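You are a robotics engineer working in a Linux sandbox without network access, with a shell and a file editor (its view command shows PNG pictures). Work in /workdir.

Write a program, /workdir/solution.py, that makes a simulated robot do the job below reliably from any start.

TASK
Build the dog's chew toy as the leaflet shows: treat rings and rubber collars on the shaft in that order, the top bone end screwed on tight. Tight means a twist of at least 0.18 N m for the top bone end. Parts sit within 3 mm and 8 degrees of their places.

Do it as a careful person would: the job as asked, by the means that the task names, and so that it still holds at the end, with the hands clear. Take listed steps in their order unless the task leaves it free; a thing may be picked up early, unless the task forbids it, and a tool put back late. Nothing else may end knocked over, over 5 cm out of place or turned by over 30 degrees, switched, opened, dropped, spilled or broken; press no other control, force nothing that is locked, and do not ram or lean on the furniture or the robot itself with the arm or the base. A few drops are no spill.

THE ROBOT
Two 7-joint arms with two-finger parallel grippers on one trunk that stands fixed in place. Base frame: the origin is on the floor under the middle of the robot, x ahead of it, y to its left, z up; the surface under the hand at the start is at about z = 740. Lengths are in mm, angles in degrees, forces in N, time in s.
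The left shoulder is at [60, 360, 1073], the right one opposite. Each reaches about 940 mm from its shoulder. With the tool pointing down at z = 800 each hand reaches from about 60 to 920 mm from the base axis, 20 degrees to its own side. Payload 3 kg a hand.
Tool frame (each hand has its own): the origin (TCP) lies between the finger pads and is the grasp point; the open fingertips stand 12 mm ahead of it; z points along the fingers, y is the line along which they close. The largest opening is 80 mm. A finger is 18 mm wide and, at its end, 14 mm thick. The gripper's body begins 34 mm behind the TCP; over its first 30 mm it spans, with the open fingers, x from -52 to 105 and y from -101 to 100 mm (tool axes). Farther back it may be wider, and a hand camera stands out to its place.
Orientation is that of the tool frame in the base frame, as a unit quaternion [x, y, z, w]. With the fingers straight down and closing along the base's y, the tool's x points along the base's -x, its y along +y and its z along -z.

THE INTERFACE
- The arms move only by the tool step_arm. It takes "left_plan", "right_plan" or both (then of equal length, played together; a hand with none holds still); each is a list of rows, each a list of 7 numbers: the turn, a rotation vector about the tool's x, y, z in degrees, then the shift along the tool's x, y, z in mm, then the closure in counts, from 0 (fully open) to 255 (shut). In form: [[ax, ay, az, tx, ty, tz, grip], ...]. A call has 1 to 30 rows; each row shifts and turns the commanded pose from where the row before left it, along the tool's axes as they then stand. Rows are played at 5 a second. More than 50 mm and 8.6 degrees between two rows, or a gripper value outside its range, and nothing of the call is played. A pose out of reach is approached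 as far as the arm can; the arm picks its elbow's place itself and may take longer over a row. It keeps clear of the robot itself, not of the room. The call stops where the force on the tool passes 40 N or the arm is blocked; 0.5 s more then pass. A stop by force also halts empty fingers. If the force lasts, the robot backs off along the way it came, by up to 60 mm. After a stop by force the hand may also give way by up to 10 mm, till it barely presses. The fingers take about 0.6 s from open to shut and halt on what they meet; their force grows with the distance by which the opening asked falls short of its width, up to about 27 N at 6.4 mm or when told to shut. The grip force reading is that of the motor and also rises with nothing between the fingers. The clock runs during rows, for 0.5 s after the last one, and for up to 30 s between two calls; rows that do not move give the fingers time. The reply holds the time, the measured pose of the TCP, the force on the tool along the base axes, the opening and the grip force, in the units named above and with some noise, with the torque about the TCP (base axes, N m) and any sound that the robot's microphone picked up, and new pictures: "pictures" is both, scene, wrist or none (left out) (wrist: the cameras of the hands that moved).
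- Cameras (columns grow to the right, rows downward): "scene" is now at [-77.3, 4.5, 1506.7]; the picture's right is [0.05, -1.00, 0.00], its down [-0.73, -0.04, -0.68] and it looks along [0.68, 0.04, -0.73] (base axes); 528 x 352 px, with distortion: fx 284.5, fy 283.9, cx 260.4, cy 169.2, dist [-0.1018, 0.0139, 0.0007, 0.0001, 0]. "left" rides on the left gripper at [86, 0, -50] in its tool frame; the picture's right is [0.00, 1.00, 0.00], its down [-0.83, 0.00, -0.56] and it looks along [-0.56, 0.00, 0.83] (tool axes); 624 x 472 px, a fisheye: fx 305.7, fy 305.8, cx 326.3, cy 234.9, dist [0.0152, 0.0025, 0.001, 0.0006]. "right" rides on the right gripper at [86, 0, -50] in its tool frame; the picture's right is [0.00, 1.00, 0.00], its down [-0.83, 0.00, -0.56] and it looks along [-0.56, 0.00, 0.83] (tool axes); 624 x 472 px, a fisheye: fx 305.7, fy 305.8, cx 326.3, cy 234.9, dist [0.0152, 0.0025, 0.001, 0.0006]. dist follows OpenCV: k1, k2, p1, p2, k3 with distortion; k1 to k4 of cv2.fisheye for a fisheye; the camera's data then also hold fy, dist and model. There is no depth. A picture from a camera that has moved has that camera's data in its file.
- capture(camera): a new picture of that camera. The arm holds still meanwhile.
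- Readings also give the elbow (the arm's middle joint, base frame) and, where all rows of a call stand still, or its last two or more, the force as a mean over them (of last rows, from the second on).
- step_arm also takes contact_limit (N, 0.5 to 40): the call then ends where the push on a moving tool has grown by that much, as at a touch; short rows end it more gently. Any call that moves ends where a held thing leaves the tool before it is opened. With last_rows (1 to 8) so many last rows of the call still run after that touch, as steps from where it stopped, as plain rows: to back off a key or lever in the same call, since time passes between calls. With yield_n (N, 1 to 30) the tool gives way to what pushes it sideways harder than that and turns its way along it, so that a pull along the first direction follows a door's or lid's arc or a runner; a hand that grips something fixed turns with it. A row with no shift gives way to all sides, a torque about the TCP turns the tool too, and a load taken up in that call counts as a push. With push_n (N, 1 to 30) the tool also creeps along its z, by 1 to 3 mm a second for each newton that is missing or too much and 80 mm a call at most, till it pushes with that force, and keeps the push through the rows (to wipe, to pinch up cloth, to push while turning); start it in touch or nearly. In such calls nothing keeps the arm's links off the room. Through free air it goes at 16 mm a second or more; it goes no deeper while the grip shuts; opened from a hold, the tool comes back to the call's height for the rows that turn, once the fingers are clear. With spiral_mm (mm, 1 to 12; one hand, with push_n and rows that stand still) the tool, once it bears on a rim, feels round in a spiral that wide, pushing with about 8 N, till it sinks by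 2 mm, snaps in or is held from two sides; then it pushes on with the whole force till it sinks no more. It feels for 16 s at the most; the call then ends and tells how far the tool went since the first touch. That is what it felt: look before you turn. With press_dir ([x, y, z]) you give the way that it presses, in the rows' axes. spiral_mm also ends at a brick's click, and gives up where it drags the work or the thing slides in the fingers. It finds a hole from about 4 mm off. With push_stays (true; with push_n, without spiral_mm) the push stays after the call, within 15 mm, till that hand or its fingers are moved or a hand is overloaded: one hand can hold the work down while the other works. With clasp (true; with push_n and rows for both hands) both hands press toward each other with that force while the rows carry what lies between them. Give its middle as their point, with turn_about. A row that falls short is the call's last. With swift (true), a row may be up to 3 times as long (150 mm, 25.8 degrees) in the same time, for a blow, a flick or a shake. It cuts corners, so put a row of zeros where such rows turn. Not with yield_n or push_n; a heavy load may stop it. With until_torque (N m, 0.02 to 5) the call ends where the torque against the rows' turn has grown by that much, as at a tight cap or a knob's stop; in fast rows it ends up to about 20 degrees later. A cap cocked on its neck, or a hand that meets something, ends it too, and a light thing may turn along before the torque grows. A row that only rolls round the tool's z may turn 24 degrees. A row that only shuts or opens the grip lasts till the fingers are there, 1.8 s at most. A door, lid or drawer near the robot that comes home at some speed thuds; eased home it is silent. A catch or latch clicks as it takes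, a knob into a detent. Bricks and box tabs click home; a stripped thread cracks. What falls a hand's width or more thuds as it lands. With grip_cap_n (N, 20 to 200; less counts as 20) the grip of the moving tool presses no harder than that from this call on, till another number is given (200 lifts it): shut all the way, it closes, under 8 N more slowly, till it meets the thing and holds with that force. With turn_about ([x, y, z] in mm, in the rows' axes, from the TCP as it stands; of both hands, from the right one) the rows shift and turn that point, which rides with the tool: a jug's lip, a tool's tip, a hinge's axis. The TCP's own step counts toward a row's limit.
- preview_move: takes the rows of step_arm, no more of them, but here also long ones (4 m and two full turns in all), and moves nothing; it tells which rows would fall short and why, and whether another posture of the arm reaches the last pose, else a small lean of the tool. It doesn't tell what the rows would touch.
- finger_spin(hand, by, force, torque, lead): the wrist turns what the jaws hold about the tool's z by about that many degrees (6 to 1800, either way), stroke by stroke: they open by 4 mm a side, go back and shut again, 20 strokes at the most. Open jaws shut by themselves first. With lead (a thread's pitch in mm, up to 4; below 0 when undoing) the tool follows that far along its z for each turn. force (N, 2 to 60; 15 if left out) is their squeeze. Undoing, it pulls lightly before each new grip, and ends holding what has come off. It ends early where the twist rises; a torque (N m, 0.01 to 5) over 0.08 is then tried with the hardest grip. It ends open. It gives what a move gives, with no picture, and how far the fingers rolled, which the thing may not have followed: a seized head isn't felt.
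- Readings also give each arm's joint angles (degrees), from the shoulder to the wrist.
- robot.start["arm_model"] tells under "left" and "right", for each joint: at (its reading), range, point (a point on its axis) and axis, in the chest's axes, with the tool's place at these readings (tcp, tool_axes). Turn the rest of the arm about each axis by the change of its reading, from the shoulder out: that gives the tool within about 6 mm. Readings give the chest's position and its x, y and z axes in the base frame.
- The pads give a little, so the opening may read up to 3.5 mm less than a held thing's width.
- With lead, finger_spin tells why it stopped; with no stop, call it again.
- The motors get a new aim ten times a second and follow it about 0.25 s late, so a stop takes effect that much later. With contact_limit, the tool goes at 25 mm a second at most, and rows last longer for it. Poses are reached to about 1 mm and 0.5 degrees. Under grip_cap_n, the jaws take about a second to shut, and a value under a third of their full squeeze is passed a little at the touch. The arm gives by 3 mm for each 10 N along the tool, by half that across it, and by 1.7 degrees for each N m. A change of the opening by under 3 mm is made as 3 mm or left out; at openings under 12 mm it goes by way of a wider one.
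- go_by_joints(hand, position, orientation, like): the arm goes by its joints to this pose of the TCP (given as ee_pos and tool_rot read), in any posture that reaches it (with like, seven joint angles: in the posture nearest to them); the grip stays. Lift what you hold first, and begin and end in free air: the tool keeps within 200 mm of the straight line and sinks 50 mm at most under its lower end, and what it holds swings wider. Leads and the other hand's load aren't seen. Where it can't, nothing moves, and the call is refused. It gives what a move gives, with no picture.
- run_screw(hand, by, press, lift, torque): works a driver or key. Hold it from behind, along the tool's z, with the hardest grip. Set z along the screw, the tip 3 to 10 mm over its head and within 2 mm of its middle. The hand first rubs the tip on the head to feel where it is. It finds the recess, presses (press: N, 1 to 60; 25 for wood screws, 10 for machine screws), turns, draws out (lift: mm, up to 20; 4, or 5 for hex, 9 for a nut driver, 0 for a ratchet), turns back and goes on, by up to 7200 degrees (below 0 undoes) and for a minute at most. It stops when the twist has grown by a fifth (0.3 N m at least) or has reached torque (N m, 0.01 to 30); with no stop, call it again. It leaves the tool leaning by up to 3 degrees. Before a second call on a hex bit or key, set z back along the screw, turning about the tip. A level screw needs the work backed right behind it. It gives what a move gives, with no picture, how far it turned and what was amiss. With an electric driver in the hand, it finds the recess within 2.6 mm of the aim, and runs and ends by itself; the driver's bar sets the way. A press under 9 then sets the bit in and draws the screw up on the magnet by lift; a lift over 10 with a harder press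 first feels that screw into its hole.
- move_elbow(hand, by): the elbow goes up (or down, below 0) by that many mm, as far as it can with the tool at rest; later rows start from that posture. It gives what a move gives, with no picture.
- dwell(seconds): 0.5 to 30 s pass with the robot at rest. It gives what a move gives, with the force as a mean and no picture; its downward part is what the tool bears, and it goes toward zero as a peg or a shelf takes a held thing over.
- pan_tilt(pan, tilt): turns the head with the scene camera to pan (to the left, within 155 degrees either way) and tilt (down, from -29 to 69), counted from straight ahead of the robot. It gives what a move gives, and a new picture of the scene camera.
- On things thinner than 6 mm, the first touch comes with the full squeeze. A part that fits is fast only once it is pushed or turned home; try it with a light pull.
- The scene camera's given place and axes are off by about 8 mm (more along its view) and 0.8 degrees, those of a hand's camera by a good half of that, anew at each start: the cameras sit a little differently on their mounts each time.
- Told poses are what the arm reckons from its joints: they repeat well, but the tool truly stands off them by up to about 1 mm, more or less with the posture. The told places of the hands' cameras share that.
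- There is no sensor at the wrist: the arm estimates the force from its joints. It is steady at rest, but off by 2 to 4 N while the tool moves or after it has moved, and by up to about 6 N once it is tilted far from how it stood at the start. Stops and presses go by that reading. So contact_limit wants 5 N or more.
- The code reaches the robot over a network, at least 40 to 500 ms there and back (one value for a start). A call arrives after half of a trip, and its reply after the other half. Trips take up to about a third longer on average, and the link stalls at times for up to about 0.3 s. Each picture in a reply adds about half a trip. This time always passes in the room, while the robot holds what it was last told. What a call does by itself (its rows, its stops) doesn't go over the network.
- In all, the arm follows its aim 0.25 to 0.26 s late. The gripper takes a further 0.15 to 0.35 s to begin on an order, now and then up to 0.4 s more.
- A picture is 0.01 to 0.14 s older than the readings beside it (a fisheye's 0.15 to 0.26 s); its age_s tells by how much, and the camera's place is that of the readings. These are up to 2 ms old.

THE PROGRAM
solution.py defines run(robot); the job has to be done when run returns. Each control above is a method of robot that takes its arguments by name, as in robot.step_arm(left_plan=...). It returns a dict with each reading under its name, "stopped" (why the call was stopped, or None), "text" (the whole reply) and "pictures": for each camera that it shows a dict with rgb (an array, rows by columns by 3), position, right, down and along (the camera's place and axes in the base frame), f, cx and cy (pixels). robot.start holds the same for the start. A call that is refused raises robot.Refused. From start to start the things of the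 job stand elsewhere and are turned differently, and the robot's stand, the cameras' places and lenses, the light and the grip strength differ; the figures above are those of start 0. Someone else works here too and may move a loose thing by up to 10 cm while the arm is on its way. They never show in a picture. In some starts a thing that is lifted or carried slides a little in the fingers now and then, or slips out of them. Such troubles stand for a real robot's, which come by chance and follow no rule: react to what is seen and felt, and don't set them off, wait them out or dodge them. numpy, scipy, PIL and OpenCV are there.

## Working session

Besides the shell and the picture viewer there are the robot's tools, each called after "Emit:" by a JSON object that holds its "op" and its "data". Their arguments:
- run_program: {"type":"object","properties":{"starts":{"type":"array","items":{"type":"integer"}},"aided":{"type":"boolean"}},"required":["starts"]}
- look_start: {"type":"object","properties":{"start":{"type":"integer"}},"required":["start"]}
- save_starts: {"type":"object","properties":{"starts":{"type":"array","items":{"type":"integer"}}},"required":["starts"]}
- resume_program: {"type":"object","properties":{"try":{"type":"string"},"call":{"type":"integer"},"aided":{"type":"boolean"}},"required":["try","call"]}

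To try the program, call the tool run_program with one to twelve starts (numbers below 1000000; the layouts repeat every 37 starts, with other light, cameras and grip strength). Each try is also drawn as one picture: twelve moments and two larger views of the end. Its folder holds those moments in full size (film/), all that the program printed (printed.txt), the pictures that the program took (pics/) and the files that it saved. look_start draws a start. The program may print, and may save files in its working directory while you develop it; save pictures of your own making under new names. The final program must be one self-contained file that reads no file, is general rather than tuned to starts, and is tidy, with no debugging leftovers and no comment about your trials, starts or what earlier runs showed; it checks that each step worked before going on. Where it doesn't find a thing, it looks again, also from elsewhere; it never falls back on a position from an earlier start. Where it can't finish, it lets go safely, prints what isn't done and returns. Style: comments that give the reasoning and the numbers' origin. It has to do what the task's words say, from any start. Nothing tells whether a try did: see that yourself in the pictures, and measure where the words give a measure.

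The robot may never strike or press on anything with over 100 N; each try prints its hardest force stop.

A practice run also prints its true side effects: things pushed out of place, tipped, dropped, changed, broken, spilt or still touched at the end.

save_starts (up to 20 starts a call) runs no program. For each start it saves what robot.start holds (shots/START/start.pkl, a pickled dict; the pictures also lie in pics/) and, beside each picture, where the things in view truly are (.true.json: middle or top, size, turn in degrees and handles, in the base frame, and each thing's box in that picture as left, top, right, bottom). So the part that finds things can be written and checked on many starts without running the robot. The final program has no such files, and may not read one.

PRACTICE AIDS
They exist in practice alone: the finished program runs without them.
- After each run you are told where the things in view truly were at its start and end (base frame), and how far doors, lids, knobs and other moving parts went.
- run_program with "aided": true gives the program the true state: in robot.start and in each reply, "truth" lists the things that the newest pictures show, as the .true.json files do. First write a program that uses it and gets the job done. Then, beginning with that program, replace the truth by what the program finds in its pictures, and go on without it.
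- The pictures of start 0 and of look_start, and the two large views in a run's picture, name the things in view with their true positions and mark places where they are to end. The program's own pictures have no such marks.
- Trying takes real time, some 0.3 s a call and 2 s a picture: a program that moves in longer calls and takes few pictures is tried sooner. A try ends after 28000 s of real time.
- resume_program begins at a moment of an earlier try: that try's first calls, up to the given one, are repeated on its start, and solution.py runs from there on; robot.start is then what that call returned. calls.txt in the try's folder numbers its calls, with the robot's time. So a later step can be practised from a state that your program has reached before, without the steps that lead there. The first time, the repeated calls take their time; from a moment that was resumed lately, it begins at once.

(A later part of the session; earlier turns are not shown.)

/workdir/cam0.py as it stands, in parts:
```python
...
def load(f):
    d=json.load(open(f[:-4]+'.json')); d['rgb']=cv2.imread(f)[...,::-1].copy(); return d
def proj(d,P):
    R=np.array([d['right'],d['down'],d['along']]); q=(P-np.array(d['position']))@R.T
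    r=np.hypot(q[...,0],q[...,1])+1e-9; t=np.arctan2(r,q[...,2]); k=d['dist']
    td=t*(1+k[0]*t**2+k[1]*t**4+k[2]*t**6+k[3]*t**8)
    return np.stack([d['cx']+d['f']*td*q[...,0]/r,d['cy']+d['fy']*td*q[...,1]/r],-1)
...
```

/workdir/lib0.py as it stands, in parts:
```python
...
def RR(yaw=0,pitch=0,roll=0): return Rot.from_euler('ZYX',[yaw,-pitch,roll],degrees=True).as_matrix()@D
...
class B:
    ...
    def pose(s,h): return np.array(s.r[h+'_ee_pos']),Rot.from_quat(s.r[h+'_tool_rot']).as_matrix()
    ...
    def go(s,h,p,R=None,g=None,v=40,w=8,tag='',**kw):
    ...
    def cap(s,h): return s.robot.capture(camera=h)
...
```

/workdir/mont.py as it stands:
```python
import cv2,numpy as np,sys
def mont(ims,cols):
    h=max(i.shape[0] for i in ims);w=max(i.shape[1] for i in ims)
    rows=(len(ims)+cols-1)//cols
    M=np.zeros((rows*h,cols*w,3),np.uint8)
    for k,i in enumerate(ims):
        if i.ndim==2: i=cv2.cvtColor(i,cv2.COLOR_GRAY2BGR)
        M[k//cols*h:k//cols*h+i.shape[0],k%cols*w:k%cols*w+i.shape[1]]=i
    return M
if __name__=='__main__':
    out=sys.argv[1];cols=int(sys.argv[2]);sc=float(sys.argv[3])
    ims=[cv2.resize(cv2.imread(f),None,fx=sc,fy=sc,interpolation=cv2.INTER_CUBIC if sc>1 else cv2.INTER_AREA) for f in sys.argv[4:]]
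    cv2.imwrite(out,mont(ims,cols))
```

View /workdir/v/a.png

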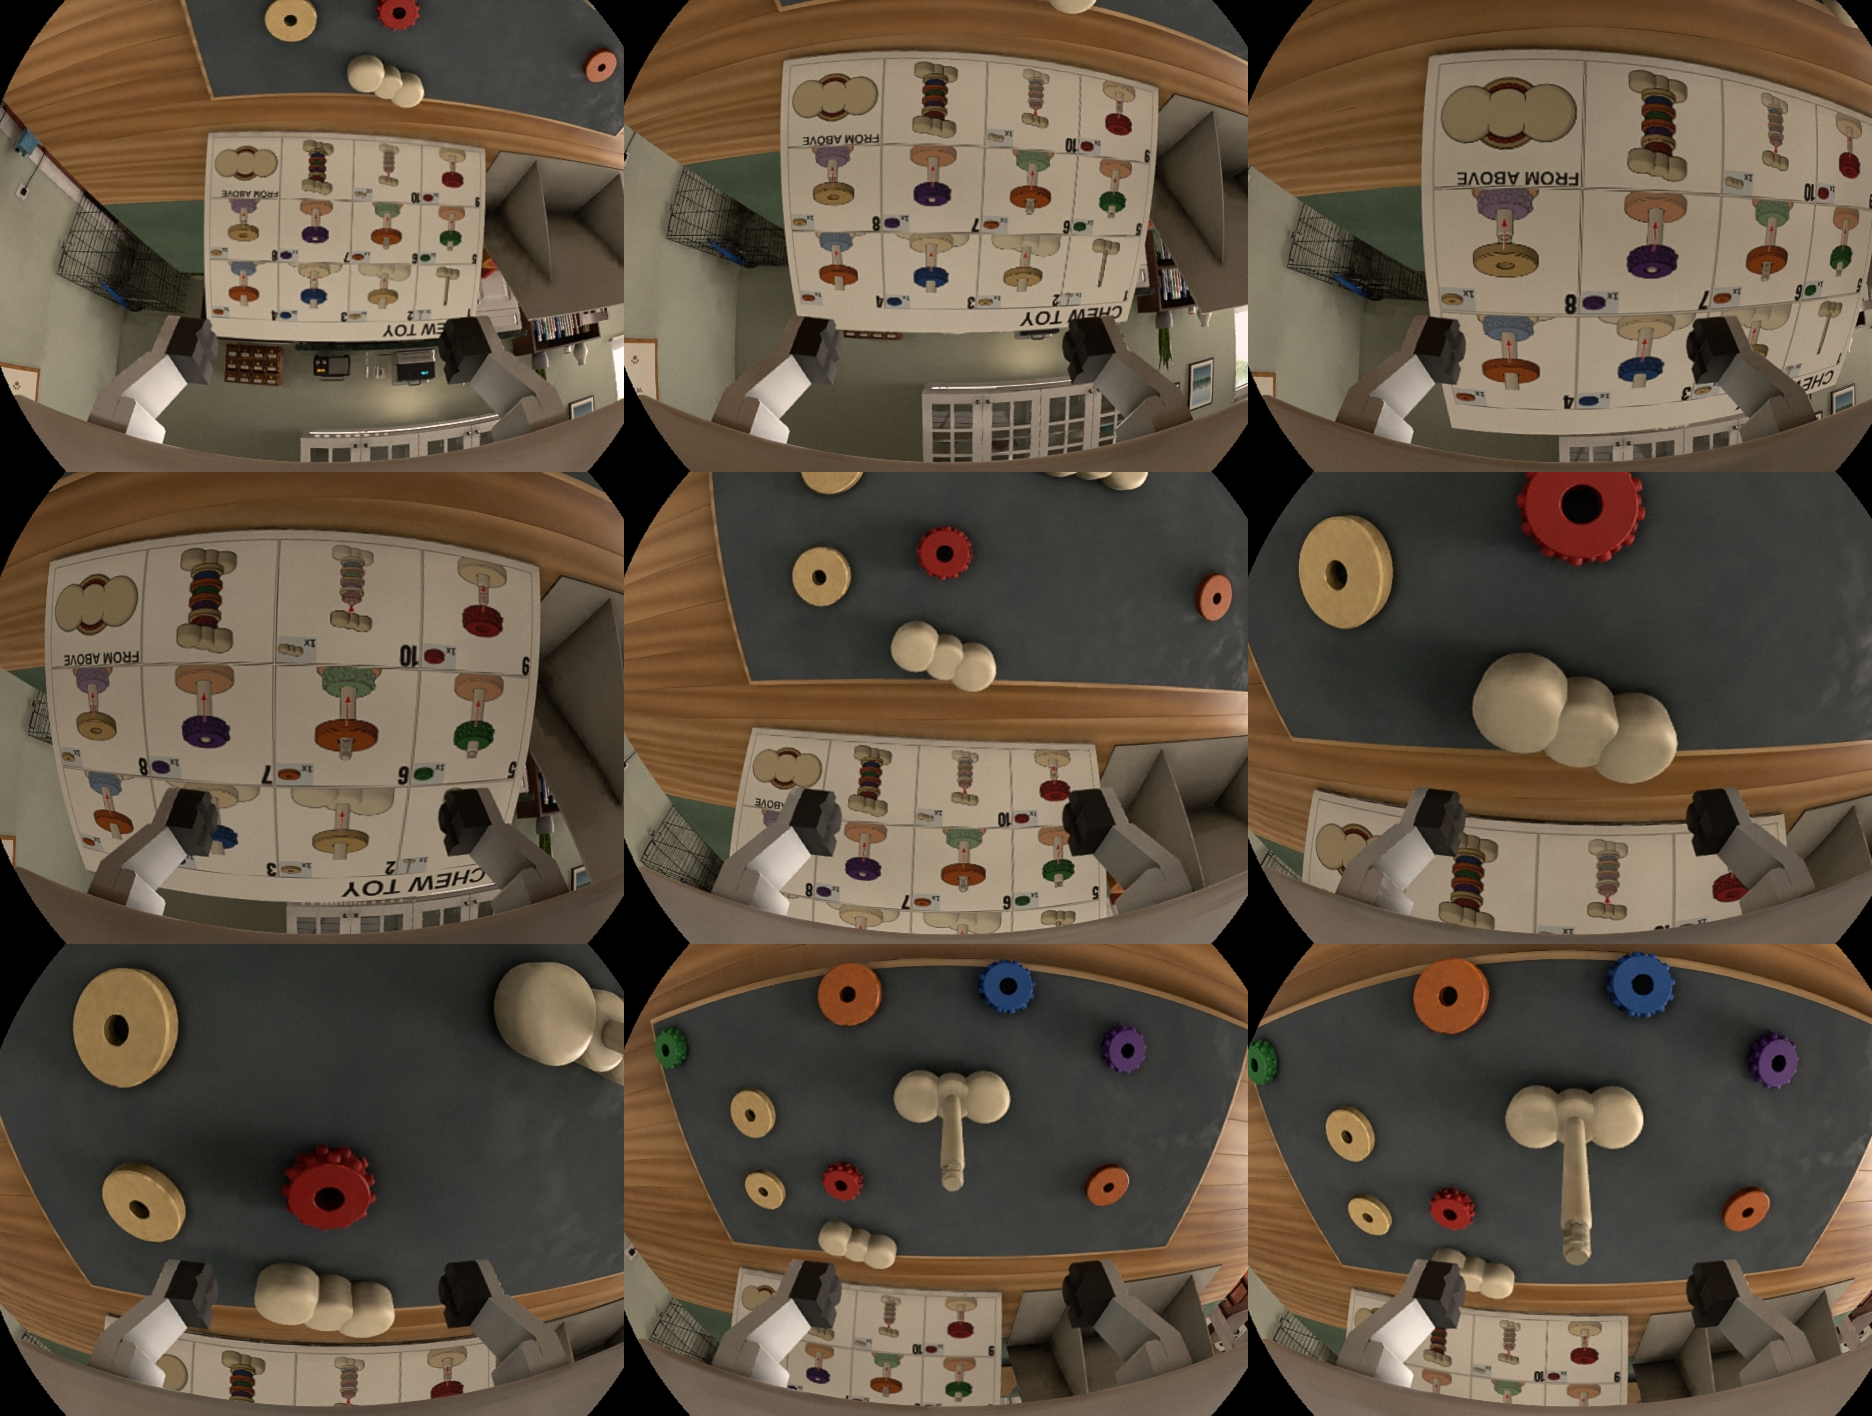

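View /workdir/v/b.png

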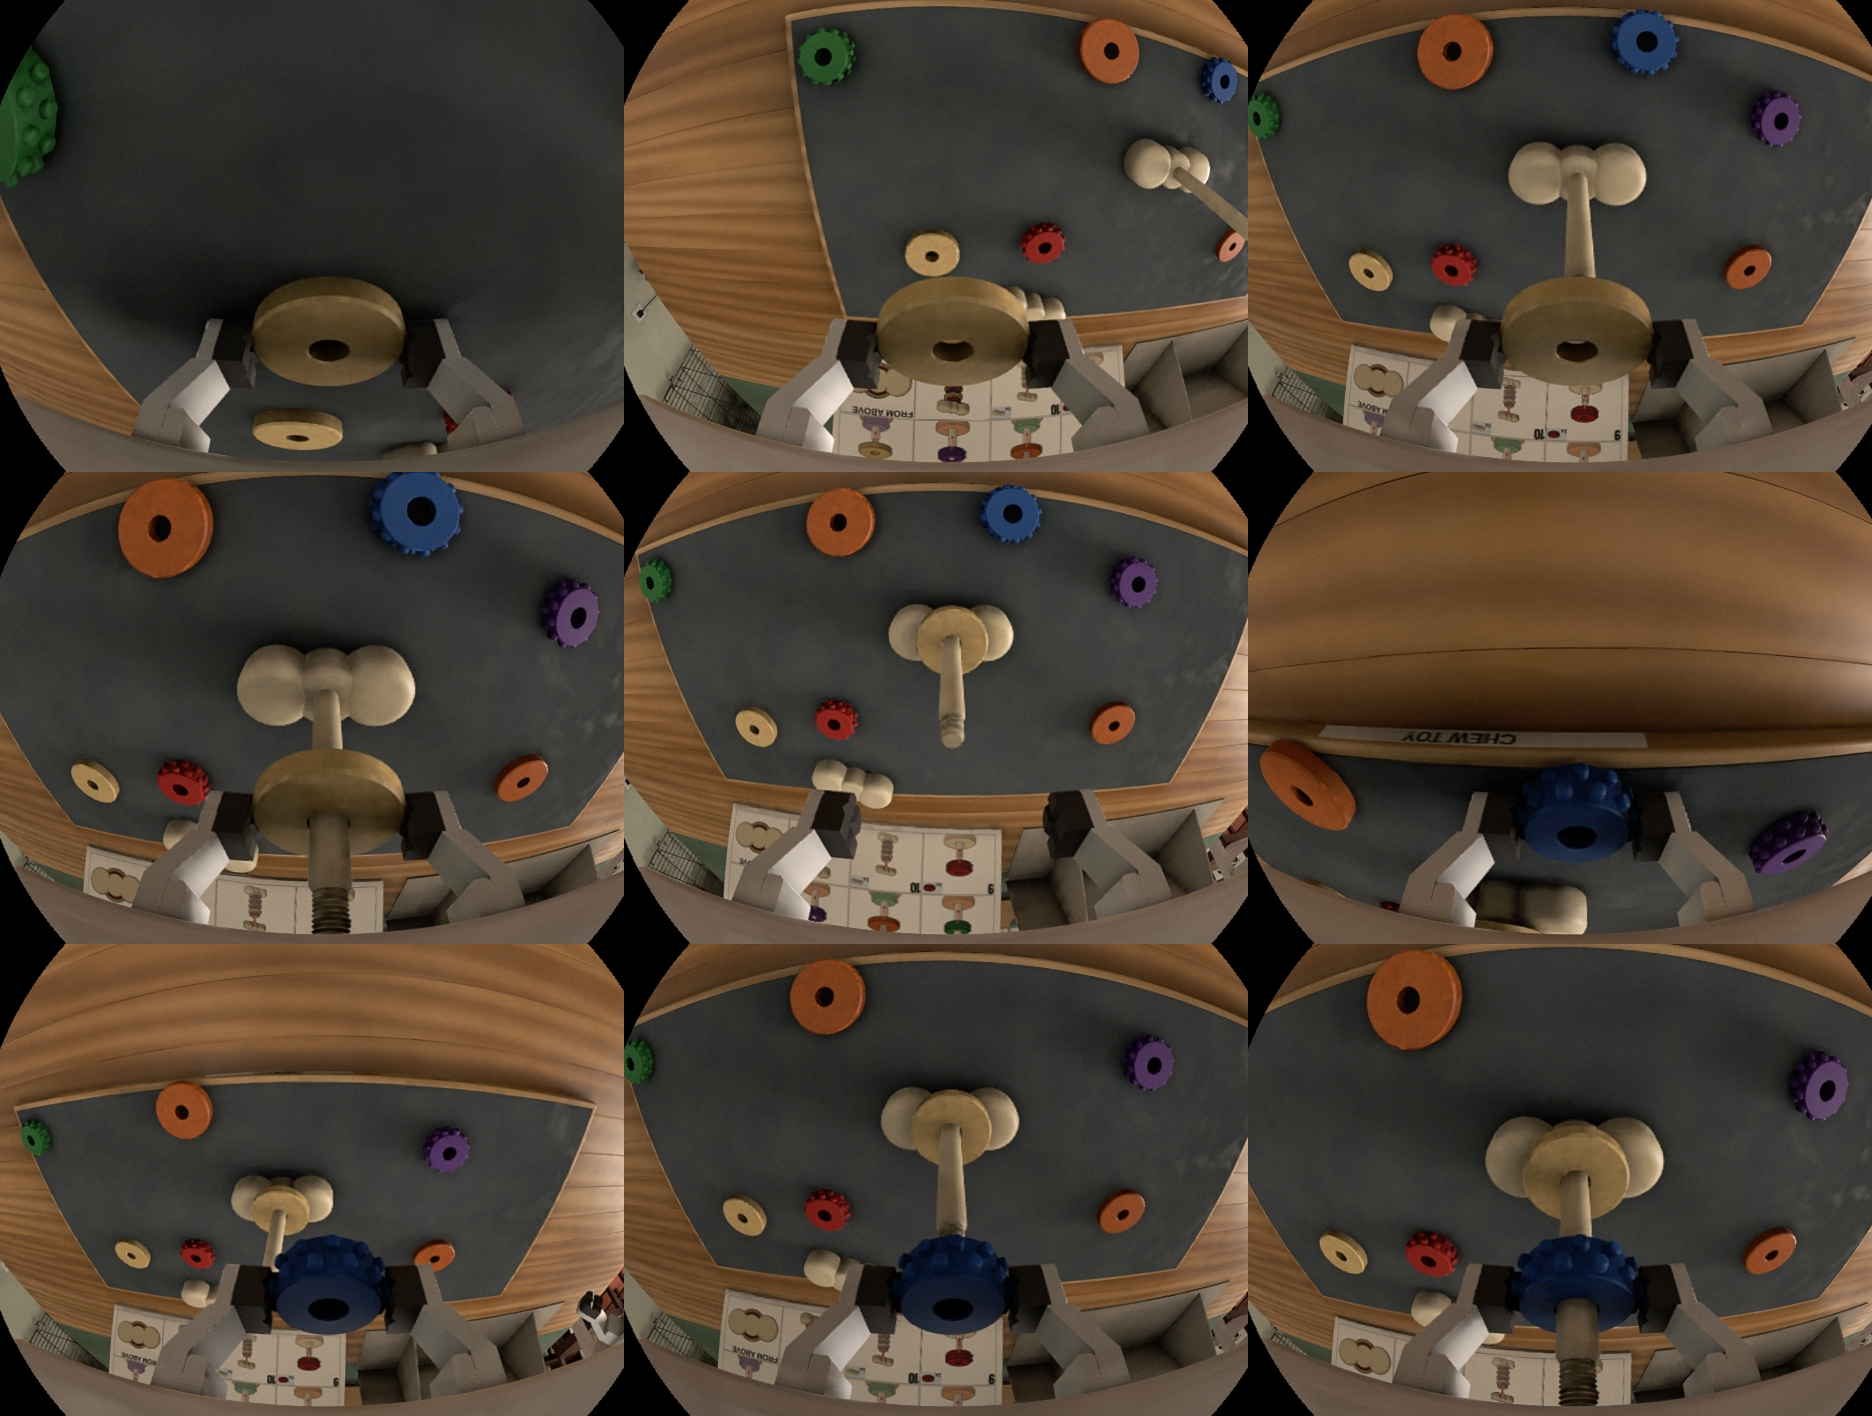

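```bash
cd /workdir && python3 - <<'E'
import pickle,json,numpy as np
s=pickle.load(open('shots/0/start.pkl','rb'))
print(s.keys())
for h in('left','right'):
    m=s['arm_model'][h]
    print(h,{k:v for k,v in m.items() if k!='joints'} if isinstance(m,dict) else '')
    for j in (m['joints'] if 'joints' in m else []): print('  ',j)
print(s['text'])
from scipy.spatial.transform import Rotation as Rot
orders=set()
for n in range(37):
    s=pickle.load(open(f'shots/{n}/start.pkl','rb'))
    T=json.load(open(f'shots/{n}/pics/000_scene.true.json'))['things']
    orders.add(tuple((t['name'],tuple(t['size'])) for t in T))
    out=[]
    for h in('left','right'):
        R=Rot.from_quat(s[h+'_tool_rot']).as_matrix(); p=s['pictures'][h]
        out+=[np.round(s[h+'_ee_pos']),np.round(R.T@(np.array(p['position'])-s[h+'_ee_pos']),1),p['f']]
    if n<8: print(n,*out,s['chest position'])
for o in orders: print(len(o),[a for a,b in o])
E
```

```text
dict_keys(['stopped', 'text', 'clock', 'left_ee_pos', 'left_tool_rot', 'left_contact_force', 'left_moment', 'left_finger_gap', 'left_grip_force', 'left_joint angles', 'left_elbow', 'right_ee_pos', 'right_tool_rot', 'right_contact_force', 'right_moment', 'right_finger_gap', 'right_grip_force', 'right_joint angles', 'right_elbow', 'chest position', 'chest axes', 'head pan, tilt', 'pictures', 'arm_model'])
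left {'at': [4.51, -1.27, 0.4, 121.01, 0.0, 60.29, 4.88], 'range': [[-164.0, 164.0], [-99.0, 99.0], [-164.0, 164.0], [6.0, 174.0], [-164.0, 164.0], [-33.0, 179.0], [-209.0, 119.0]], 'point': [[60.0, 360.0, 0.0], [60.0, 360.0, 0.0], [53.0, 360.6, 315.9], [135.2, 353.5, 317.8], [508.2, 321.5, 198.9], [508.2, 321.5, 198.9], [595.8, 313.9, 91.9]], 'axis': [[0.0, 0.0, -1.0], [0.0787, 0.9969, 0.0], [0.0221, -0.0017, -0.9998], [0.0856, 0.9963, 0.0002], [-0.8651, 0.0743, 0.496], [0.0856, 0.9963, 0.0001], [0.0004, -0.0001, 1.0]], 'slides': [False, False, False, False, False, False, False], 'tcp': [595.8, 314.0, -8.1], 'tool_axes': [[-1.0, 0.0005, 0.0004], [0.0005, 1.0, 0.0001], [-0.0004, 0.0001, -1.0]]}
right {'at': [8.43, -4.98, 5.29, 131.52, 0.42, 53.57, 13.15], 'range': [[-164.0, 164.0], [-99.0, 99.0], [-164.0, 164.0], [6.0, 174.0], [-164.0, 164.0], [-33.0, 179.0], [-209.0, 119.0]], 'point': [[60.0, -360.0, 0.0], [60.0, -360.0, 0.0], [32.9, -364.0, 314.8], [112.7, -344.5, 321.9], [460.4, -261.1, 159.4], [460.4, -261.1, 159.4], [545.8, -240.9, 52.2]], 'axis': [[0.0, 0.0, 1.0], [-0.1466, 0.9892, 0.0], [-0.0858, -0.0127, 0.9962], [-0.2368, 0.9715, -0.008], [0.7815, 0.1856, -0.5957], [-0.2325, 0.9726, -0.0021], [-0.0018, -0.0026, -1.0]], 'slides': [False, False, False, False, False, False, False], 'tcp': [545.7, -241.2, -47.8], 'tool_axes': [[-1.0, -0.0052, 0.0018], [-0.0052, 1.0, -0.0026], [-0.0018, -0.0026, -1.0]]}
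clock: 0.0
left_ee_pos: [595.7, 314.2, 1064.9]
left_tool_rot: [0.0, 1.0, 0.0, 0.0]
left_contact_force: [0.0, 0.0, 0.0]
left_moment: [0.0, 0.0, 0.0]
left_finger_gap: 80.0
left_grip_force: 0.1
left_joint angles: [4.5, -1.3, 0.4, 121.0, 0.0, 60.3, 4.9]
left_elbow: [134.8, 353.9, 1391.0]
right_ee_pos: [545.7, -240.9, 1025.1]
right_tool_rot: [-0.003, 1.0, -0.001, -0.001]
right_contact_force: [0.0, 0.0, 0.0]
right_moment: [0.0, 0.0, 0.0]
right_finger_gap: 80.0
right_grip_force: 0.1
right_joint angles: [8.4, -5.0, 5.3, 131.5, 0.4, 53.6, 13.1]
right_elbow: [112.9, -344.0, 1394.9]
chest position: [-0.0, -0.0, 1073.1]
chest axes: [[1.0, 0.0004, 0.0], [-0.0004, 1.0, 0.0], [0.0, 0.0, 1.0]]
head pan, tilt: [3.0, 47.0]
0 [ 596.  314. 1065.] [ 85.6   0.8 -50.6] 305.7 [ 546. -241. 1025.] [ 85.6   0.4 -50.9] 305.7 [-0.0, -0.0, 1073.1]
1 [ 651.  221. 1010.] [ 85.   -0.3 -50.7] 305.7 [ 579. -273. 1067.] [ 85.3  -0.1 -51. ] 305.7 [-0.1, -0.1, 1073.1]
2 [ 628.  271. 1097.] [ 85.3  -0.3 -50.4] 305.7 [ 585. -332. 1032.] [ 85.5  -0.4 -50.8] 305.7 [0.0, 0.2, 1073.0]
3 [ 479.  300. 1083.] [ 85.9  -0.5 -50.5] 305.7 [ 625. -166. 1022.] [ 85.7  -0.4 -50.9] 305.7 [0.1, -0.0, 1073.0]
4 [ 467.  286. 1112.] [ 86.4  -0.9 -50.7] 305.7 [ 518. -174. 1028.] [ 86.3  -0.4 -50.8] 305.7 [0.1, 0.2, 1072.9]
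5 [ 501.  162. 1108.] [ 86.2  -0.9 -50.6] 305.7 [ 585. -286. 1065.] [ 86.2  -0.3 -50.9] 305.7 [0.1, 0.1, 1073.1]
6 [ 492.  307. 1078.] [ 86.1   1.2 -50.3] 305.7 [ 523. -172. 1089.] [ 86.3   0.9 -50.8] 305.7 [-0.0, 0.1, 1073.1]
7 [ 525.  231. 1113.] [ 86.9  -0.2 -50.3] 305.7 [ 576. -222. 1096.] [ 87.   -0.  -50.9] 305.7 [-0.2, 0.1, 1072.8]
10 ['bone shaft', 'rawhide ring', 'blue rubber collar', 'sweet potato ring', 'green rubber collar', 'sweet potato ring', 'purple rubber collar', 'rawhide ring', 'red rubber collar', 'top bone end']
12 ['bone shaft', 'rawhide ring', 'blue rubber collar', 'sweet potato ring', 'green rubber collar', 'sweet potato ring', 'purple rubber collar', 'rawhide ring', 'red rubber collar', 'top bone end', 'chew toy parts board', 'chew toy leaflet']
11 ['bone shaft', 'rawhide ring', 'blue rubber collar', 'sweet potato ring', 'green rubber collar', 'sweet potato ring', 'purple rubber collar', 'rawhide ring', 'red rubber collar', 'top bone end', 'chew toy parts board']
```

```bash
cd /workdir && ls runs/012_start0/film | head -20 && python3 mont.py v/a.png 2 1 $(ls runs/012_start0/film/* | tail -4)
```

```text
00_359s.png
01_359s.png
02_380s.png
03_380s.png
04_401s.png
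05_401s.png
06_423s.png
07_423s.png
08_446s.png
09_446s.png
10_454s.png
11_454s.png
```

View /workdir/v/a.png

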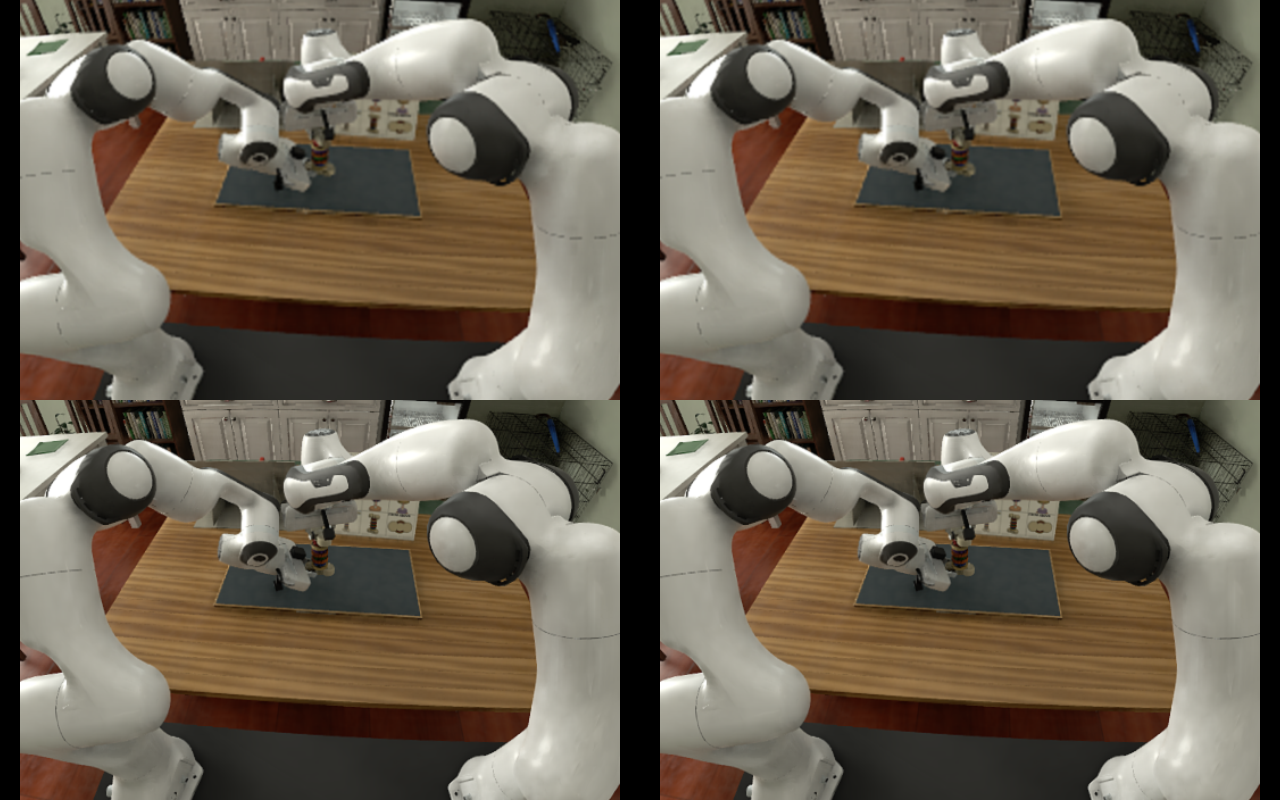

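```bash
cd /workdir && head -5 runs/004_start0/calls.txt | cut -c1-300; cat > solution.py <<'E'
import numpy as np, time
E
cat lib0.py > solution.py; cat >> solution.py <<'E'
def run(robot):
    b=B(robot)
    def m(h):
        r=b.cap(h); c=r['pictures'][h]; p,R=b.pose(h)
        Rc=np.array([c['right'],c['down'],c['along']]).T
        print('   M',h,(R.T@(np.array(c['position'])-p)).round(2),Rot.from_matrix(R.T@Rc).as_euler('zxy',degrees=True).round(2),b.r[h+'_joint angles'],[l for l in b.r['text'].split('\n') if 'allow' in l and h in l])
    for h,s in(('left',1),('right',-1)):
        m(h)
        for p,R in [((600,200*s,1000),RR(0)),((600,200*s,1000),RR(90)),((600,200*s,1000),RR(0)),((600,200*s,1000),RR(-90)),((700,100*s,950),RR(0,30)),((500,400*s,1050),RR(0))]:
            b.go(h,p,R); m(h)
    print(robot.preview_move(right_plan=[[0,0,0,-500,0,0,0],[0,0,200,0,0,0,0]]))
E
```

```text
1 1.9 s step_arm
2 2.0 s capture
3 3.6 s step_arm
4 3.8 s capture
5 5.7 s step_arm
```

Emit:
{"op": "run_program", "data": {"starts": [6]}}

```text
start 6: the program ran to its end; ended at 37 s after 27 calls; force stops 0; side effects: none; picture: runs/015_start6/film.png
truly, at the start (base frame, mm): bone shaft middle [700.0, 252.0, 819.0], turned 98.0 degrees; rawhide ring middle [821.0, -196.0, 756.0], turned -93.0 degrees; blue rubber collar middle [569.0, 244.0, 759.0], turned -90.0 degrees; sweet potato ring middle [769.0, 73.0, 756.0], turned -91.0 degrees; green rubber collar middle [614.0, -276.0, 759.0], turned -103.0 degrees; sweet potato ring middle [547.0, -149.0, 756.0], turned -117.0 degrees; purple rubber collar middle [528.0, 181.0, 759.0], turned 177.0 degrees; rawhide ring middle [698.0, 117.0, 756.0], turned -94.0 degrees; red rubber collar middle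 [829.0, -90.0, 759.0], turned 176.0 degrees; top bone end middle [647.0, -20.0, 765.0], turned 72.0 degrees; chew toy parts board middle [691.0, -40.0, 746.0], turned -88.0 degrees
truly, at the end (base frame, mm): bone shaft middle [700.0, 252.0, 819.0], turned 98.0 degrees; rawhide ring middle [821.0, -196.0, 756.0], turned -93.0 degrees; blue rubber collar middle [569.0, 244.0, 759.0], turned -90.0 degrees; sweet potato ring middle [769.0, 73.0, 756.0], turned -91.0 degrees; green rubber collar middle [614.0, -276.0, 759.0], turned -103.0 degrees; sweet potato ring middle [547.0, -149.0, 756.0], turned -117.0 degrees; purple rubber collar middle [528.0, 181.0, 759.0], turned 177.0 degrees; rawhide ring middle [698.0, 117.0, 756.0], turned -94.0 degrees; red rubber collar middle [829.0, -90.0, 759.0], turned 176.0 degrees; top bone end middle [647.0, -20.0, 765.0], turned 72.0 degrees
.8, 44.9] ["left joints allow a turn about the tool's z of: [280.0, -130.0]"]
 18.4 left [500.3, 400.1, 1050.4] [0.2, 0.2, 0.0] F [2.5, -0.6, -1.6] M [0.04, 0.45, -0.06] gap 80.0 0.0 
   M left [ 85.9    0.94 -50.86] [ 9.003e+01 -7.000e-02 -3.424e+01] [12.4, -17.4, -16.8, 139.9, -5.9, 57.2, -0.3] ["left joints allow a turn about the tool's z of: [250.0, -120.0]"]
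   M right [ 86.2   0.8 -50.6] [ 90.01  -0.1  -34.19] [16.1, -8.9, 5.7, 126.1, 1.0, 62.8, 21.3] []
 20.2 right [600.5, -200.2, 999.6] [0.0, 0.0, 0.0] F [0.1, -0.6, -1.9] M [0.13, -0.08, 0.0] gap 80.0 0.0 
   M right [ 86.4   1.  -51.2] [ 90.02  -0.1  -34.16] [13.3, 7.2, 3.2, 120.5, -0.5, 52.3, 16.8] ["right joints allow a turn about the tool's z of: [100.0, -230.0]"]
 23.5 right [600.3, -200.2, 999.9] [89.8, 0.1, 0.1] F [0.6, -0.1, -0.6] M [-0.04, -0.09, 0.06] gap 80.0 0.0 
   M right [ 8.517e+01 -7.000e-02 -5.098e+01] [ 9.002e+01 -9.000e-02 -3.427e+01] [8.2, 7.3, 8.5, 120.4, -1.5, 52.5, -72.3] ["right joints allow a turn about the tool's z of: [190.0, -140.0]"]
 26.9 right [600.4, -200.2, 999.9] [-0.0, -0.1, 0.1] F [0.4, 1.0, -1.1] M [-0.16, -0.05, -0.11] gap 80.0 0.1 
   M right [ 86.2    0.8  -50.97] [ 89.98  -0.09 -34.13] [12.8, 7.1, 3.7, 120.6, -0.5, 52.2, 16.8] ["right joints allow a turn about the tool's z of: [100.0, -220.0]"]
 30.1 right [600.7, -200.3, 999.8] [-89.8, -0.0, 0.2] F [0.5, 0.7, 0.7] M [0.01, -0.02, 0.04] gap 80.0 0.0 
   M right [ 87.1    0.09 -51.1 ] [ 90.    0.1 -34.1] [17.5, 7.1, -1.0, 120.6, 0.2, 52.1, 106.3] ["right joints allow a turn about the tool's z of: [10.0, -320.0]"]
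 33.5 right [699.4, -99.4, 949.3] [-0.1, -30.1, -0.2] F [2.2, -1.3, -0.7] M [0.2, 0.15, 0.21] gap 80.0 0.0 
   M right [ 85.8    0.7  -51.19] [ 90.11  -0.15 -34.16] [19.7, 24.1, 1.5, 112.9, -38.0, 18.3, 54.7] ["right joints allow a turn about the tool's z of: [130.0, -280.0]"]
 36.4 right [500.7, -401.3, 1049.8] [0.1, 0.2, 0.2] F [-0.2, -0.3, -0.9] M [0.19, -0.08, -0.1] gap 80.0 0.0 
   M right [ 86.     1.18 -51.25] [ 90.01   0.   -34.24] [-5.6, -16.5, 0.2, 139.9, 0.2, 56.8, -5.6] ["right joints allow a turn about the tool's z of: [130.0, -210.0]"]
{'stopped': None, 'text': 'right hand would fall short: row 1, 2 (row 1: the arm is stretched; short by 159.0 mm and 0.0 degrees; no clear posture reaches the last pose from here)', 'right hand would fall short': 'row 1, 2 (row 1: the arm is stretched; short by 159.0 mm and 0.0 degrees; no clear posture reaches the last pose from here)', 'pictures': {}}
```

```bash
cd /workdir && ls runs/015_start6/pics/*.png | tr '\n' ' '; python3 mont.py v/a.png 3 1 $(ls runs/015_start6/pics/*left.png | sed -n '3,4p;6,8p') runs/015_start6/pics/000_scene.png
```

```text
runs/015_start6/pics/000_left.png runs/015_start6/pics/000_right.png runs/015_start6/pics/000_scene.png runs/015_start6/pics/001_left.png runs/015_start6/pics/003_left.png runs/015_start6/pics/006_left.png runs/015_start6/pics/008_left.png runs/015_start6/pics/011_left.png runs/015_start6/pics/013_left.png runs/015_start6/pics/016_left.png runs/015_start6/pics/017_right.png runs/015_start6/pics/019_right.png runs/015_start6/pics/022_right.png runs/015_start6/pics/024_right.png runs/015_start6/pics/027_right.png runs/015_start6/pics/029_right.png runs/015_start6/pics/032_right.png 
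```

View /workdir/v/a.png

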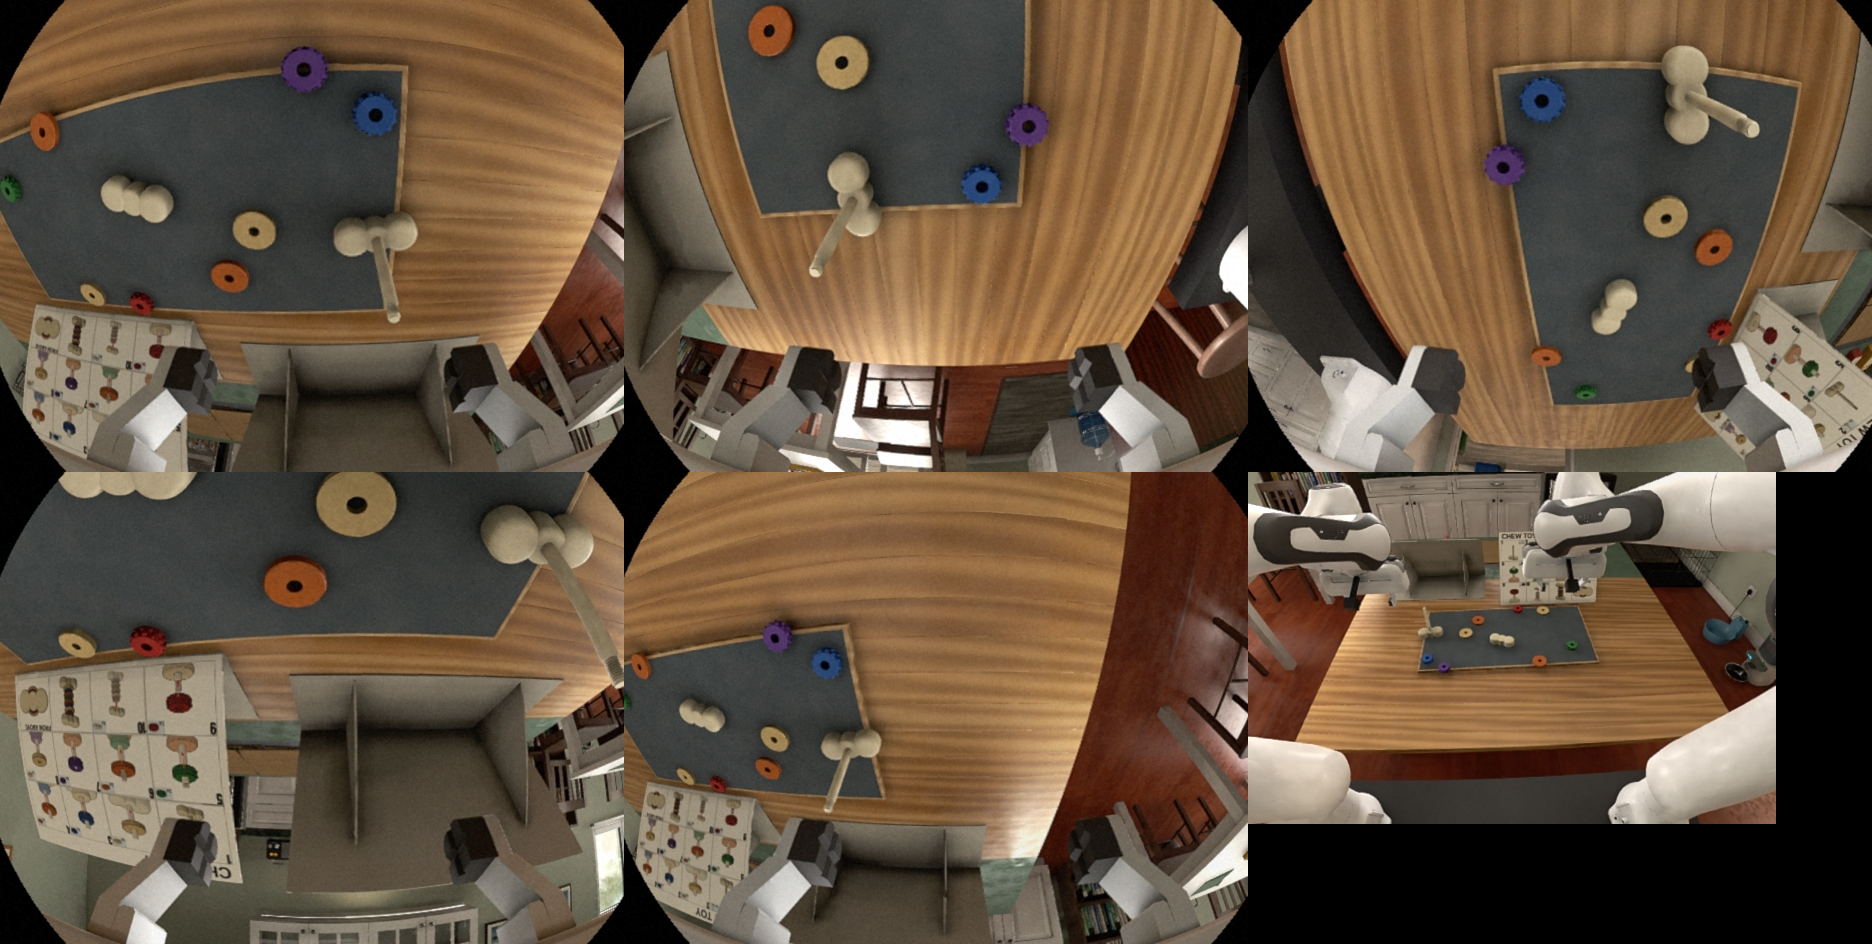

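```bash
cd /workdir && cat > tri.py <<'E'
import numpy as np,cv2,json
from cam0 import *
def ray(f,px):
    d=json.load(open(f+'.json')); K=np.array([[d['f'],0,d['cx']],[0,d['fy'],d['cy']],[0,0,1]]); p=np.array([[px]],float)
    u=(cv2.fisheye.undistortPoints(p,K,np.array(d['dist'])) if d['model']=='fisheye' else cv2.undistortPoints(p,K,np.array(d['dist'])))[0,0]
    v=np.array([d['right'],d['down'],d['along']]).T@[u[0],u[1],1]; return np.array(d['position']),v/np.linalg.norm(v)
def tri(*a):
    A=0;b=0
    for f,px in a:
        o,v=ray(f,px); M=np.eye(3)-np.outer(v,v); A=A+M;b=b+M@o
    return np.linalg.solve(A,b).round(0)
def onz(f,px,z):
    o,v=ray(f,px); return (o+v*(z-o[2])/v[2]).round(0)
if __name__=='__main__':
    P='runs/015_start6/pics/'
    print('carton top',tri((P+'013_left',(288,420)),(P+'000_scene',(235,68))))
    print('plate',onz(P+'013_left',(291,203),742),onz(P+'013_left',(562,206),742))
    print('junction',onz(P+'013_left',(298,258),742))
    print('leaflet top left',tri((P+'013_left',(242,410)),(P+'000_scene',(251,60))))
    print('leaflet foot',onz(P+'013_left',(223,182),740),onz(P+'013_left',(17,202),740),tri((P+'013_left',(223,182)),(P+'003_left',(190,320))))
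    print('board corner',onz(P+'013_left',(496,164),752))
E
python3 tri.py; python3 - <<'E'
import json
for n in range(37):
    T={t['name']:t for t in json.load(open(f'/workdir/shots/{n}/pics/000_scene.true.json'))['things']}
    b=T.get('chew toy parts board');l=T.get('chew toy leaflet')
    print(n,b and (b['centre'],b['yaw']),l and (l['centre'],l['size'],l['yaw']),'top',T['top bone end']['centre'][:2],T['top bone end']['yaw'],T['top bone end']['tilt'],'sh',T['bone shaft']['centre'][:2],T['bone shaft']['yaw'])
E
```

```text
carton top [ 951.   64. 1011.]
plate [946.  54. 742.] [934. 478. 742.]
junction [1148.   47.  742.]
leaflet top left [1010.   -0. 1013.]
leaflet foot [897. -26. 740.] [ 910. -467.  740.] [881. -20. 752.]
board corner [838. 289. 752.]
0 ([685.0, 44.0, 746.0], -91.0) None top [808.0, -65.0] -112.0 0 sh [635.0, 45.0] -91.0
1 ([726.0, -6.0, 746.0], -88.0) None top [788.0, 10.0] 84.0 0 sh [726.0, -245.0] 80.0
2 ([685.0, -70.0, 746.0], -90.0) None top [794.0, -171.0] -32.0 0 sh [635.0, -70.0] -90.0
3 ([685.0, 30.0, 746.0], -90.0) ([996.0, -138.0, 873.0], [420.0, 193.0, 265.0], -83.0) top [763.0, -77.0] -170.0 0 sh [635.0, 30.0] -90.0
4 ([689.0, 50.0, 746.0], -92.0) None top [741.0, 82.0] -126.0 0 sh [637.0, 114.0] 4.0
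5 ([688.0, -49.0, 746.0], -90.0) None top [789.0, -230.0] -162.0 0 sh [638.0, -49.0] -90.0
6 ([691.0, -40.0, 746.0], -88.0) None top [647.0, -20.0] 72.0 0 sh [700.0, 252.0] 98.0
7 ([681.0, -85.0, 746.0], -91.0) None top [654.0, 84.0] -178.0 0 sh [631.0, -6.0] 87.0
8 ([734.0, -38.0, 746.0], -92.0) None top [739.0, -170.0] -110.0 0 sh [684.0, -36.0] -92.0
9 ([737.0, -79.0, 746.0], -93.0) None top [747.0, -72.0] -93.0 0 sh [687.0, -77.0] -93.0
10 ([677.0, 20.0, 746.0], -91.0) None top [814.0, -1.0] -69.0 0 sh [657.0, -260.0] -49.0
11 ([681.0, 59.0, 746.0], -90.0) ([975.0, -80.0, 873.0], [420.0, 193.0, 265.0], -90.0) top [809.0, 47.0] -30.0 0 sh [631.0, 60.0] -90.0
12 ([684.0, 8.0, 746.0], -90.0) None top [816.0, -43.0] 108.0 0 sh [638.0, 186.0] -136.0
13 None None top [828.0, -31.0] 32.0 0 sh [828.0, -402.0] -103.0
14 ([688.0, -60.0, 746.0], -91.0) None top [714.0, 4.0] -66.0 0 sh [638.0, -59.0] -91.0
15 ([685.0, 78.0, 746.0], -88.0) None top [813.0, 60.0] -158.0 0 sh [631.0, 89.0] 85.0
16 ([674.0, 38.0, 746.0], -95.0) None top [807.0, 184.0] -81.0 0 sh [659.0, -236.0] 17.0
17 ([730.0, -79.0, 746.0], -87.0) None top [801.0, -173.0] 177.0 0 sh [681.0, -65.0] 85.0
18 ([687.0, 41.0, 746.0], -88.0) None top [681.0, -101.0] 149.0 0 sh [637.0, 39.0] -88.0
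19 ([735.0, 30.0, 746.0], -90.0) None top [835.0, 148.0] -131.0 0 sh [685.0, 30.0] -90.0
20 ([732.0, -5.0, 746.0], -88.0) None top [851.0, 0.0] 155.0 0 sh [682.0, -7.0] -88.0
21 ([689.0, -54.0, 746.0], -87.0) None top [643.0, 41.0] -17.0 0 sh [639.0, -56.0] -87.0
22 ([669.0, -85.0, 746.0], -88.0) None top [710.0, -76.0] -134.0 0 sh [657.0, 207.0] 94.0
23 ([737.0, -72.0, 746.0], -88.0) None top [832.0, -142.0] 74.0 0 sh [687.0, -74.0] -88.0
24 ([681.0, -26.0, 746.0], -90.0) ([972.0, -112.0, 873.0], [420.0, 193.0, 265.0], -85.0) top [795.0, -76.0] 45.0 0 sh [631.0, -26.0] -90.0
25 ([735.0, -16.0, 746.0], -87.0) None top [843.0, 129.0] -91.0 0 sh [685.0, -18.0] -87.0
26 ([739.0, 81.0, 746.0], -91.0) None top [824.0, 100.0] -12.0 0 sh [689.0, 81.0] -91.0
27 ([685.0, 30.0, 746.0], -90.0) None top [807.0, 55.0] 6.0 0 sh [635.0, 30.0] -90.0
28 ([685.0, 29.0, 746.0], -88.0) None top [706.0, -160.0] 143.0 0 sh [635.0, 27.0] -88.0
29 ([732.0, -81.0, 746.0], -91.0) None top [702.0, 23.0] -154.0 0 sh [685.0, -103.0] 125.0
30 ([684.0, 117.0, 746.0], -92.0) ([975.0, -35.0, 873.0], [420.0, 193.0, 265.0], -90.0) top [665.0, 260.0] -163.0 0 sh [630.0, 130.0] -173.0
31 ([685.0, 80.0, 746.0], -90.0) ([1015.0, -75.0, 873.0], [420.0, 193.0, 265.0], -92.0) top [718.0, -1.0] -85.0 0 sh [635.0, 80.0] -90.0
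32 ([735.0, 30.0, 746.0], -90.0) None top [723.0, 171.0] -109.0 0 sh [685.0, 30.0] -90.0
33 ([735.0, 7.0, 746.0], -92.0) None top [833.0, -169.0] 89.0 0 sh [687.0, 64.0] 6.0
34 ([728.0, -82.0, 746.0], -86.0) None top [799.0, -63.0] 103.0 0 sh [681.0, -110.0] 79.0
35 ([688.0, 44.0, 746.0], -91.0) None top [802.0, 99.0] -87.0 0 sh [638.0, 45.0] -91.0
36 ([690.0, -3.0, 746.0], -90.0) None top [812.0, -50.0] 149.0 0 sh [640.0, -19.0] -20.0
```

```bash
cd /workdir && cat > col.py <<'E'
import numpy as np,json,cv2
from cam0 import *
import matplotlib; matplotlib.use('Agg')
E
python3 -c "import matplotlib" 2>&1; cat > col.py <<'E'
import numpy as np,json,cv2
from cam0 import *
D={}
for n in range(37):
  for h in('left','right'):
    d=load(f'shots/{n}/pics/000_{h}.png'); T=json.load(open(f'shots/{n}/pics/000_{h}.true.json'))['things']
    def samp(P):
        px=proj(d,P)
        if px[:,0].min()<20 or px[:,0].max()>604 or px[:,1].min()<3 or px[:,1].max()>310: return None
        return np.median(d['rgb'][px[:,1].round().astype(int),px[:,0].round().astype(int)],0)
    a=np.linspace(0,6.28,24); U=np.c_[np.cos(a),np.sin(a),0*a]
    B=[t for t in T if 'board' in t['name']]
    if not B: continue
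    g=np.stack(np.meshgrid(np.arange(-130,131,20),np.arange(-280,281,20),[6]),-1).reshape(-1,3)+B[0]['centre']
    px=proj(d,g); k=(px[:,0]>60)&(px[:,0]<560)&(px[:,1]>2)&(px[:,1]<310)
    if k.sum()<20: continue
    bc=samp(g[k]); D.setdefault('board',[]).append((bc,bc,n))
    w=samp(np.array([[B[0]['centre'][0]-185,d['position'][1]+y,740] for y in range(-100,100,10)]))
    if w is not None: D.setdefault('wood',[]).append((w,bc,n))
    for t in T:
        if 'chew' in t['name']: continue
        c=np.array(t['centre']); c[2]=t['foot_top_z'][1]
        if t['tilt']: continue
        if 'bone' in t['name']:
            c[2]=778; y=np.radians(t['yaw']); u=np.array([np.cos(y),np.sin(y),0]); P=np.r_[c+26*u+6*U,c-26*u+6*U]
        else: P=c+14*U
        s=samp(P)
        if s is not None: D.setdefault('bone' if 'bone' in t['name'] else t['name'],[]).append((s,bc,n))
np.set_printoptions(precision=2,suppress=True,linewidth=200)
for k,v in D.items():
    s=np.array([a for a,b,n in v]); b=np.array([b for a,b,n in v])
    def f(s): L=np.log(s+10); return np.c_[L[:,0]-L[:,1],L[:,1]-L[:,2],np.log(s.max(1)+10)]
    print(f'{k:22s}',len(v),np.median(s,0),'raw',np.percentile(f(s),[1,50,99],axis=0).T.ravel(),'rel',np.percentile(f(s)-f(b),[1,50,99],axis=0).T.ravel())
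E
python3 col.py
```

```text
Traceback (most recent call last):
  File "<string>", line 1, in <module>
    import matplotlib
ModuleNotFoundError: No module named 'matplotlib'
board                  72 [60.5 64.  63. ] raw [-0.13 -0.04  0.02 -0.06  0.02  0.14  4.08  4.32  4.58] rel [0. 0. 0. 0. 0. 0. 0. 0. 0.]
wood                   68 [124.    89.75  57.5 ] raw [0.22 0.3  0.4  0.31 0.39 0.61 4.5  4.9  5.19] rel [0.3  0.34 0.4  0.29 0.37 0.53 0.3  0.56 0.82]
bone                   122 [178.5  165.75 134.75] raw [0.   0.08 0.14 0.12 0.21 0.3  4.95 5.24 5.5 ] rel [0.09 0.13 0.15 0.14 0.19 0.21 0.76 0.93 1.11]
rawhide ring           124 [163.25 137.5   91.25] raw [0.05 0.16 0.23 0.21 0.38 0.47 4.72 5.15 5.51] rel [0.14 0.21 0.25 0.21 0.37 0.4  0.46 0.84 1.  ]
blue rubber collar     50 [ 46.25  72.75 114.75] raw [-0.58 -0.37 -0.1  -0.52 -0.4   0.02  4.19  4.83  5.06] rel [-0.5  -0.32 -0.07 -0.51 -0.45 -0.04 -0.08  0.47  0.75]
sweet potato ring      125 [147.5  80.   41. ] raw [0.3  0.56 0.65 0.14 0.59 0.91 4.67 5.06 5.42] rel [0.33 0.61 0.67 0.12 0.57 0.83 0.44 0.74 0.94]
purple rubber collar   49 [81.  56.  97.5] raw [ 0.02  0.32  0.41 -0.68 -0.51 -0.07  4.11  4.68  4.93] rel [ 0.05  0.39  0.47 -0.67 -0.56 -0.11 -0.13  0.39  0.53]
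red rubber collar      61 [114.5  41.5  33.5] raw [ 0.1   0.95  1.23 -0.02  0.13  0.4   4.21  4.82  5.19] rel [ 0.16  1.01  1.26  0.01  0.1   0.34 -0.    0.54  0.72]
green rubber collar    57 [48.5 90.  50. ] raw [-0.73 -0.53 -0.16  0.14  0.52  0.69  4.12  4.61  4.89] rel [-0.65 -0.49 -0.12  0.13  0.51  0.65 -0.14  0.27  0.48]
```

```bash
cd /workdir && python3 - <<'E'
import cv2
from mont import mont
def c(f,x,y,w,h,s): return cv2.resize(cv2.imread(f)[y:y+h,x:x+w],None,fx=s,fy=s,interpolation=cv2.INTER_CUBIC)
P='runs/005_start0/pics/';Q='runs/004_start0/pics/';S='runs/007_start0/pics/'
cv2.imwrite('v/a.png',mont([c(P+'015_right.png',230,265,200,140,3),c(P+'040_right.png',230,265,200,140,3),c(Q+'027_right.png',230,140,200,190,2.2),c(Q+'016_right.png',210,175,200,140,3),c(Q+'020_right.png',240,180,200,140,3),c(Q+'020_right.png',40,15,200,140,3)]+[cv2.resize(cv2.imread(S+f),None,fx=.89,fy=.89) for f in('152_right.png','155_right.png','159_right.png')],3))
E
```

```text
(no output)
```

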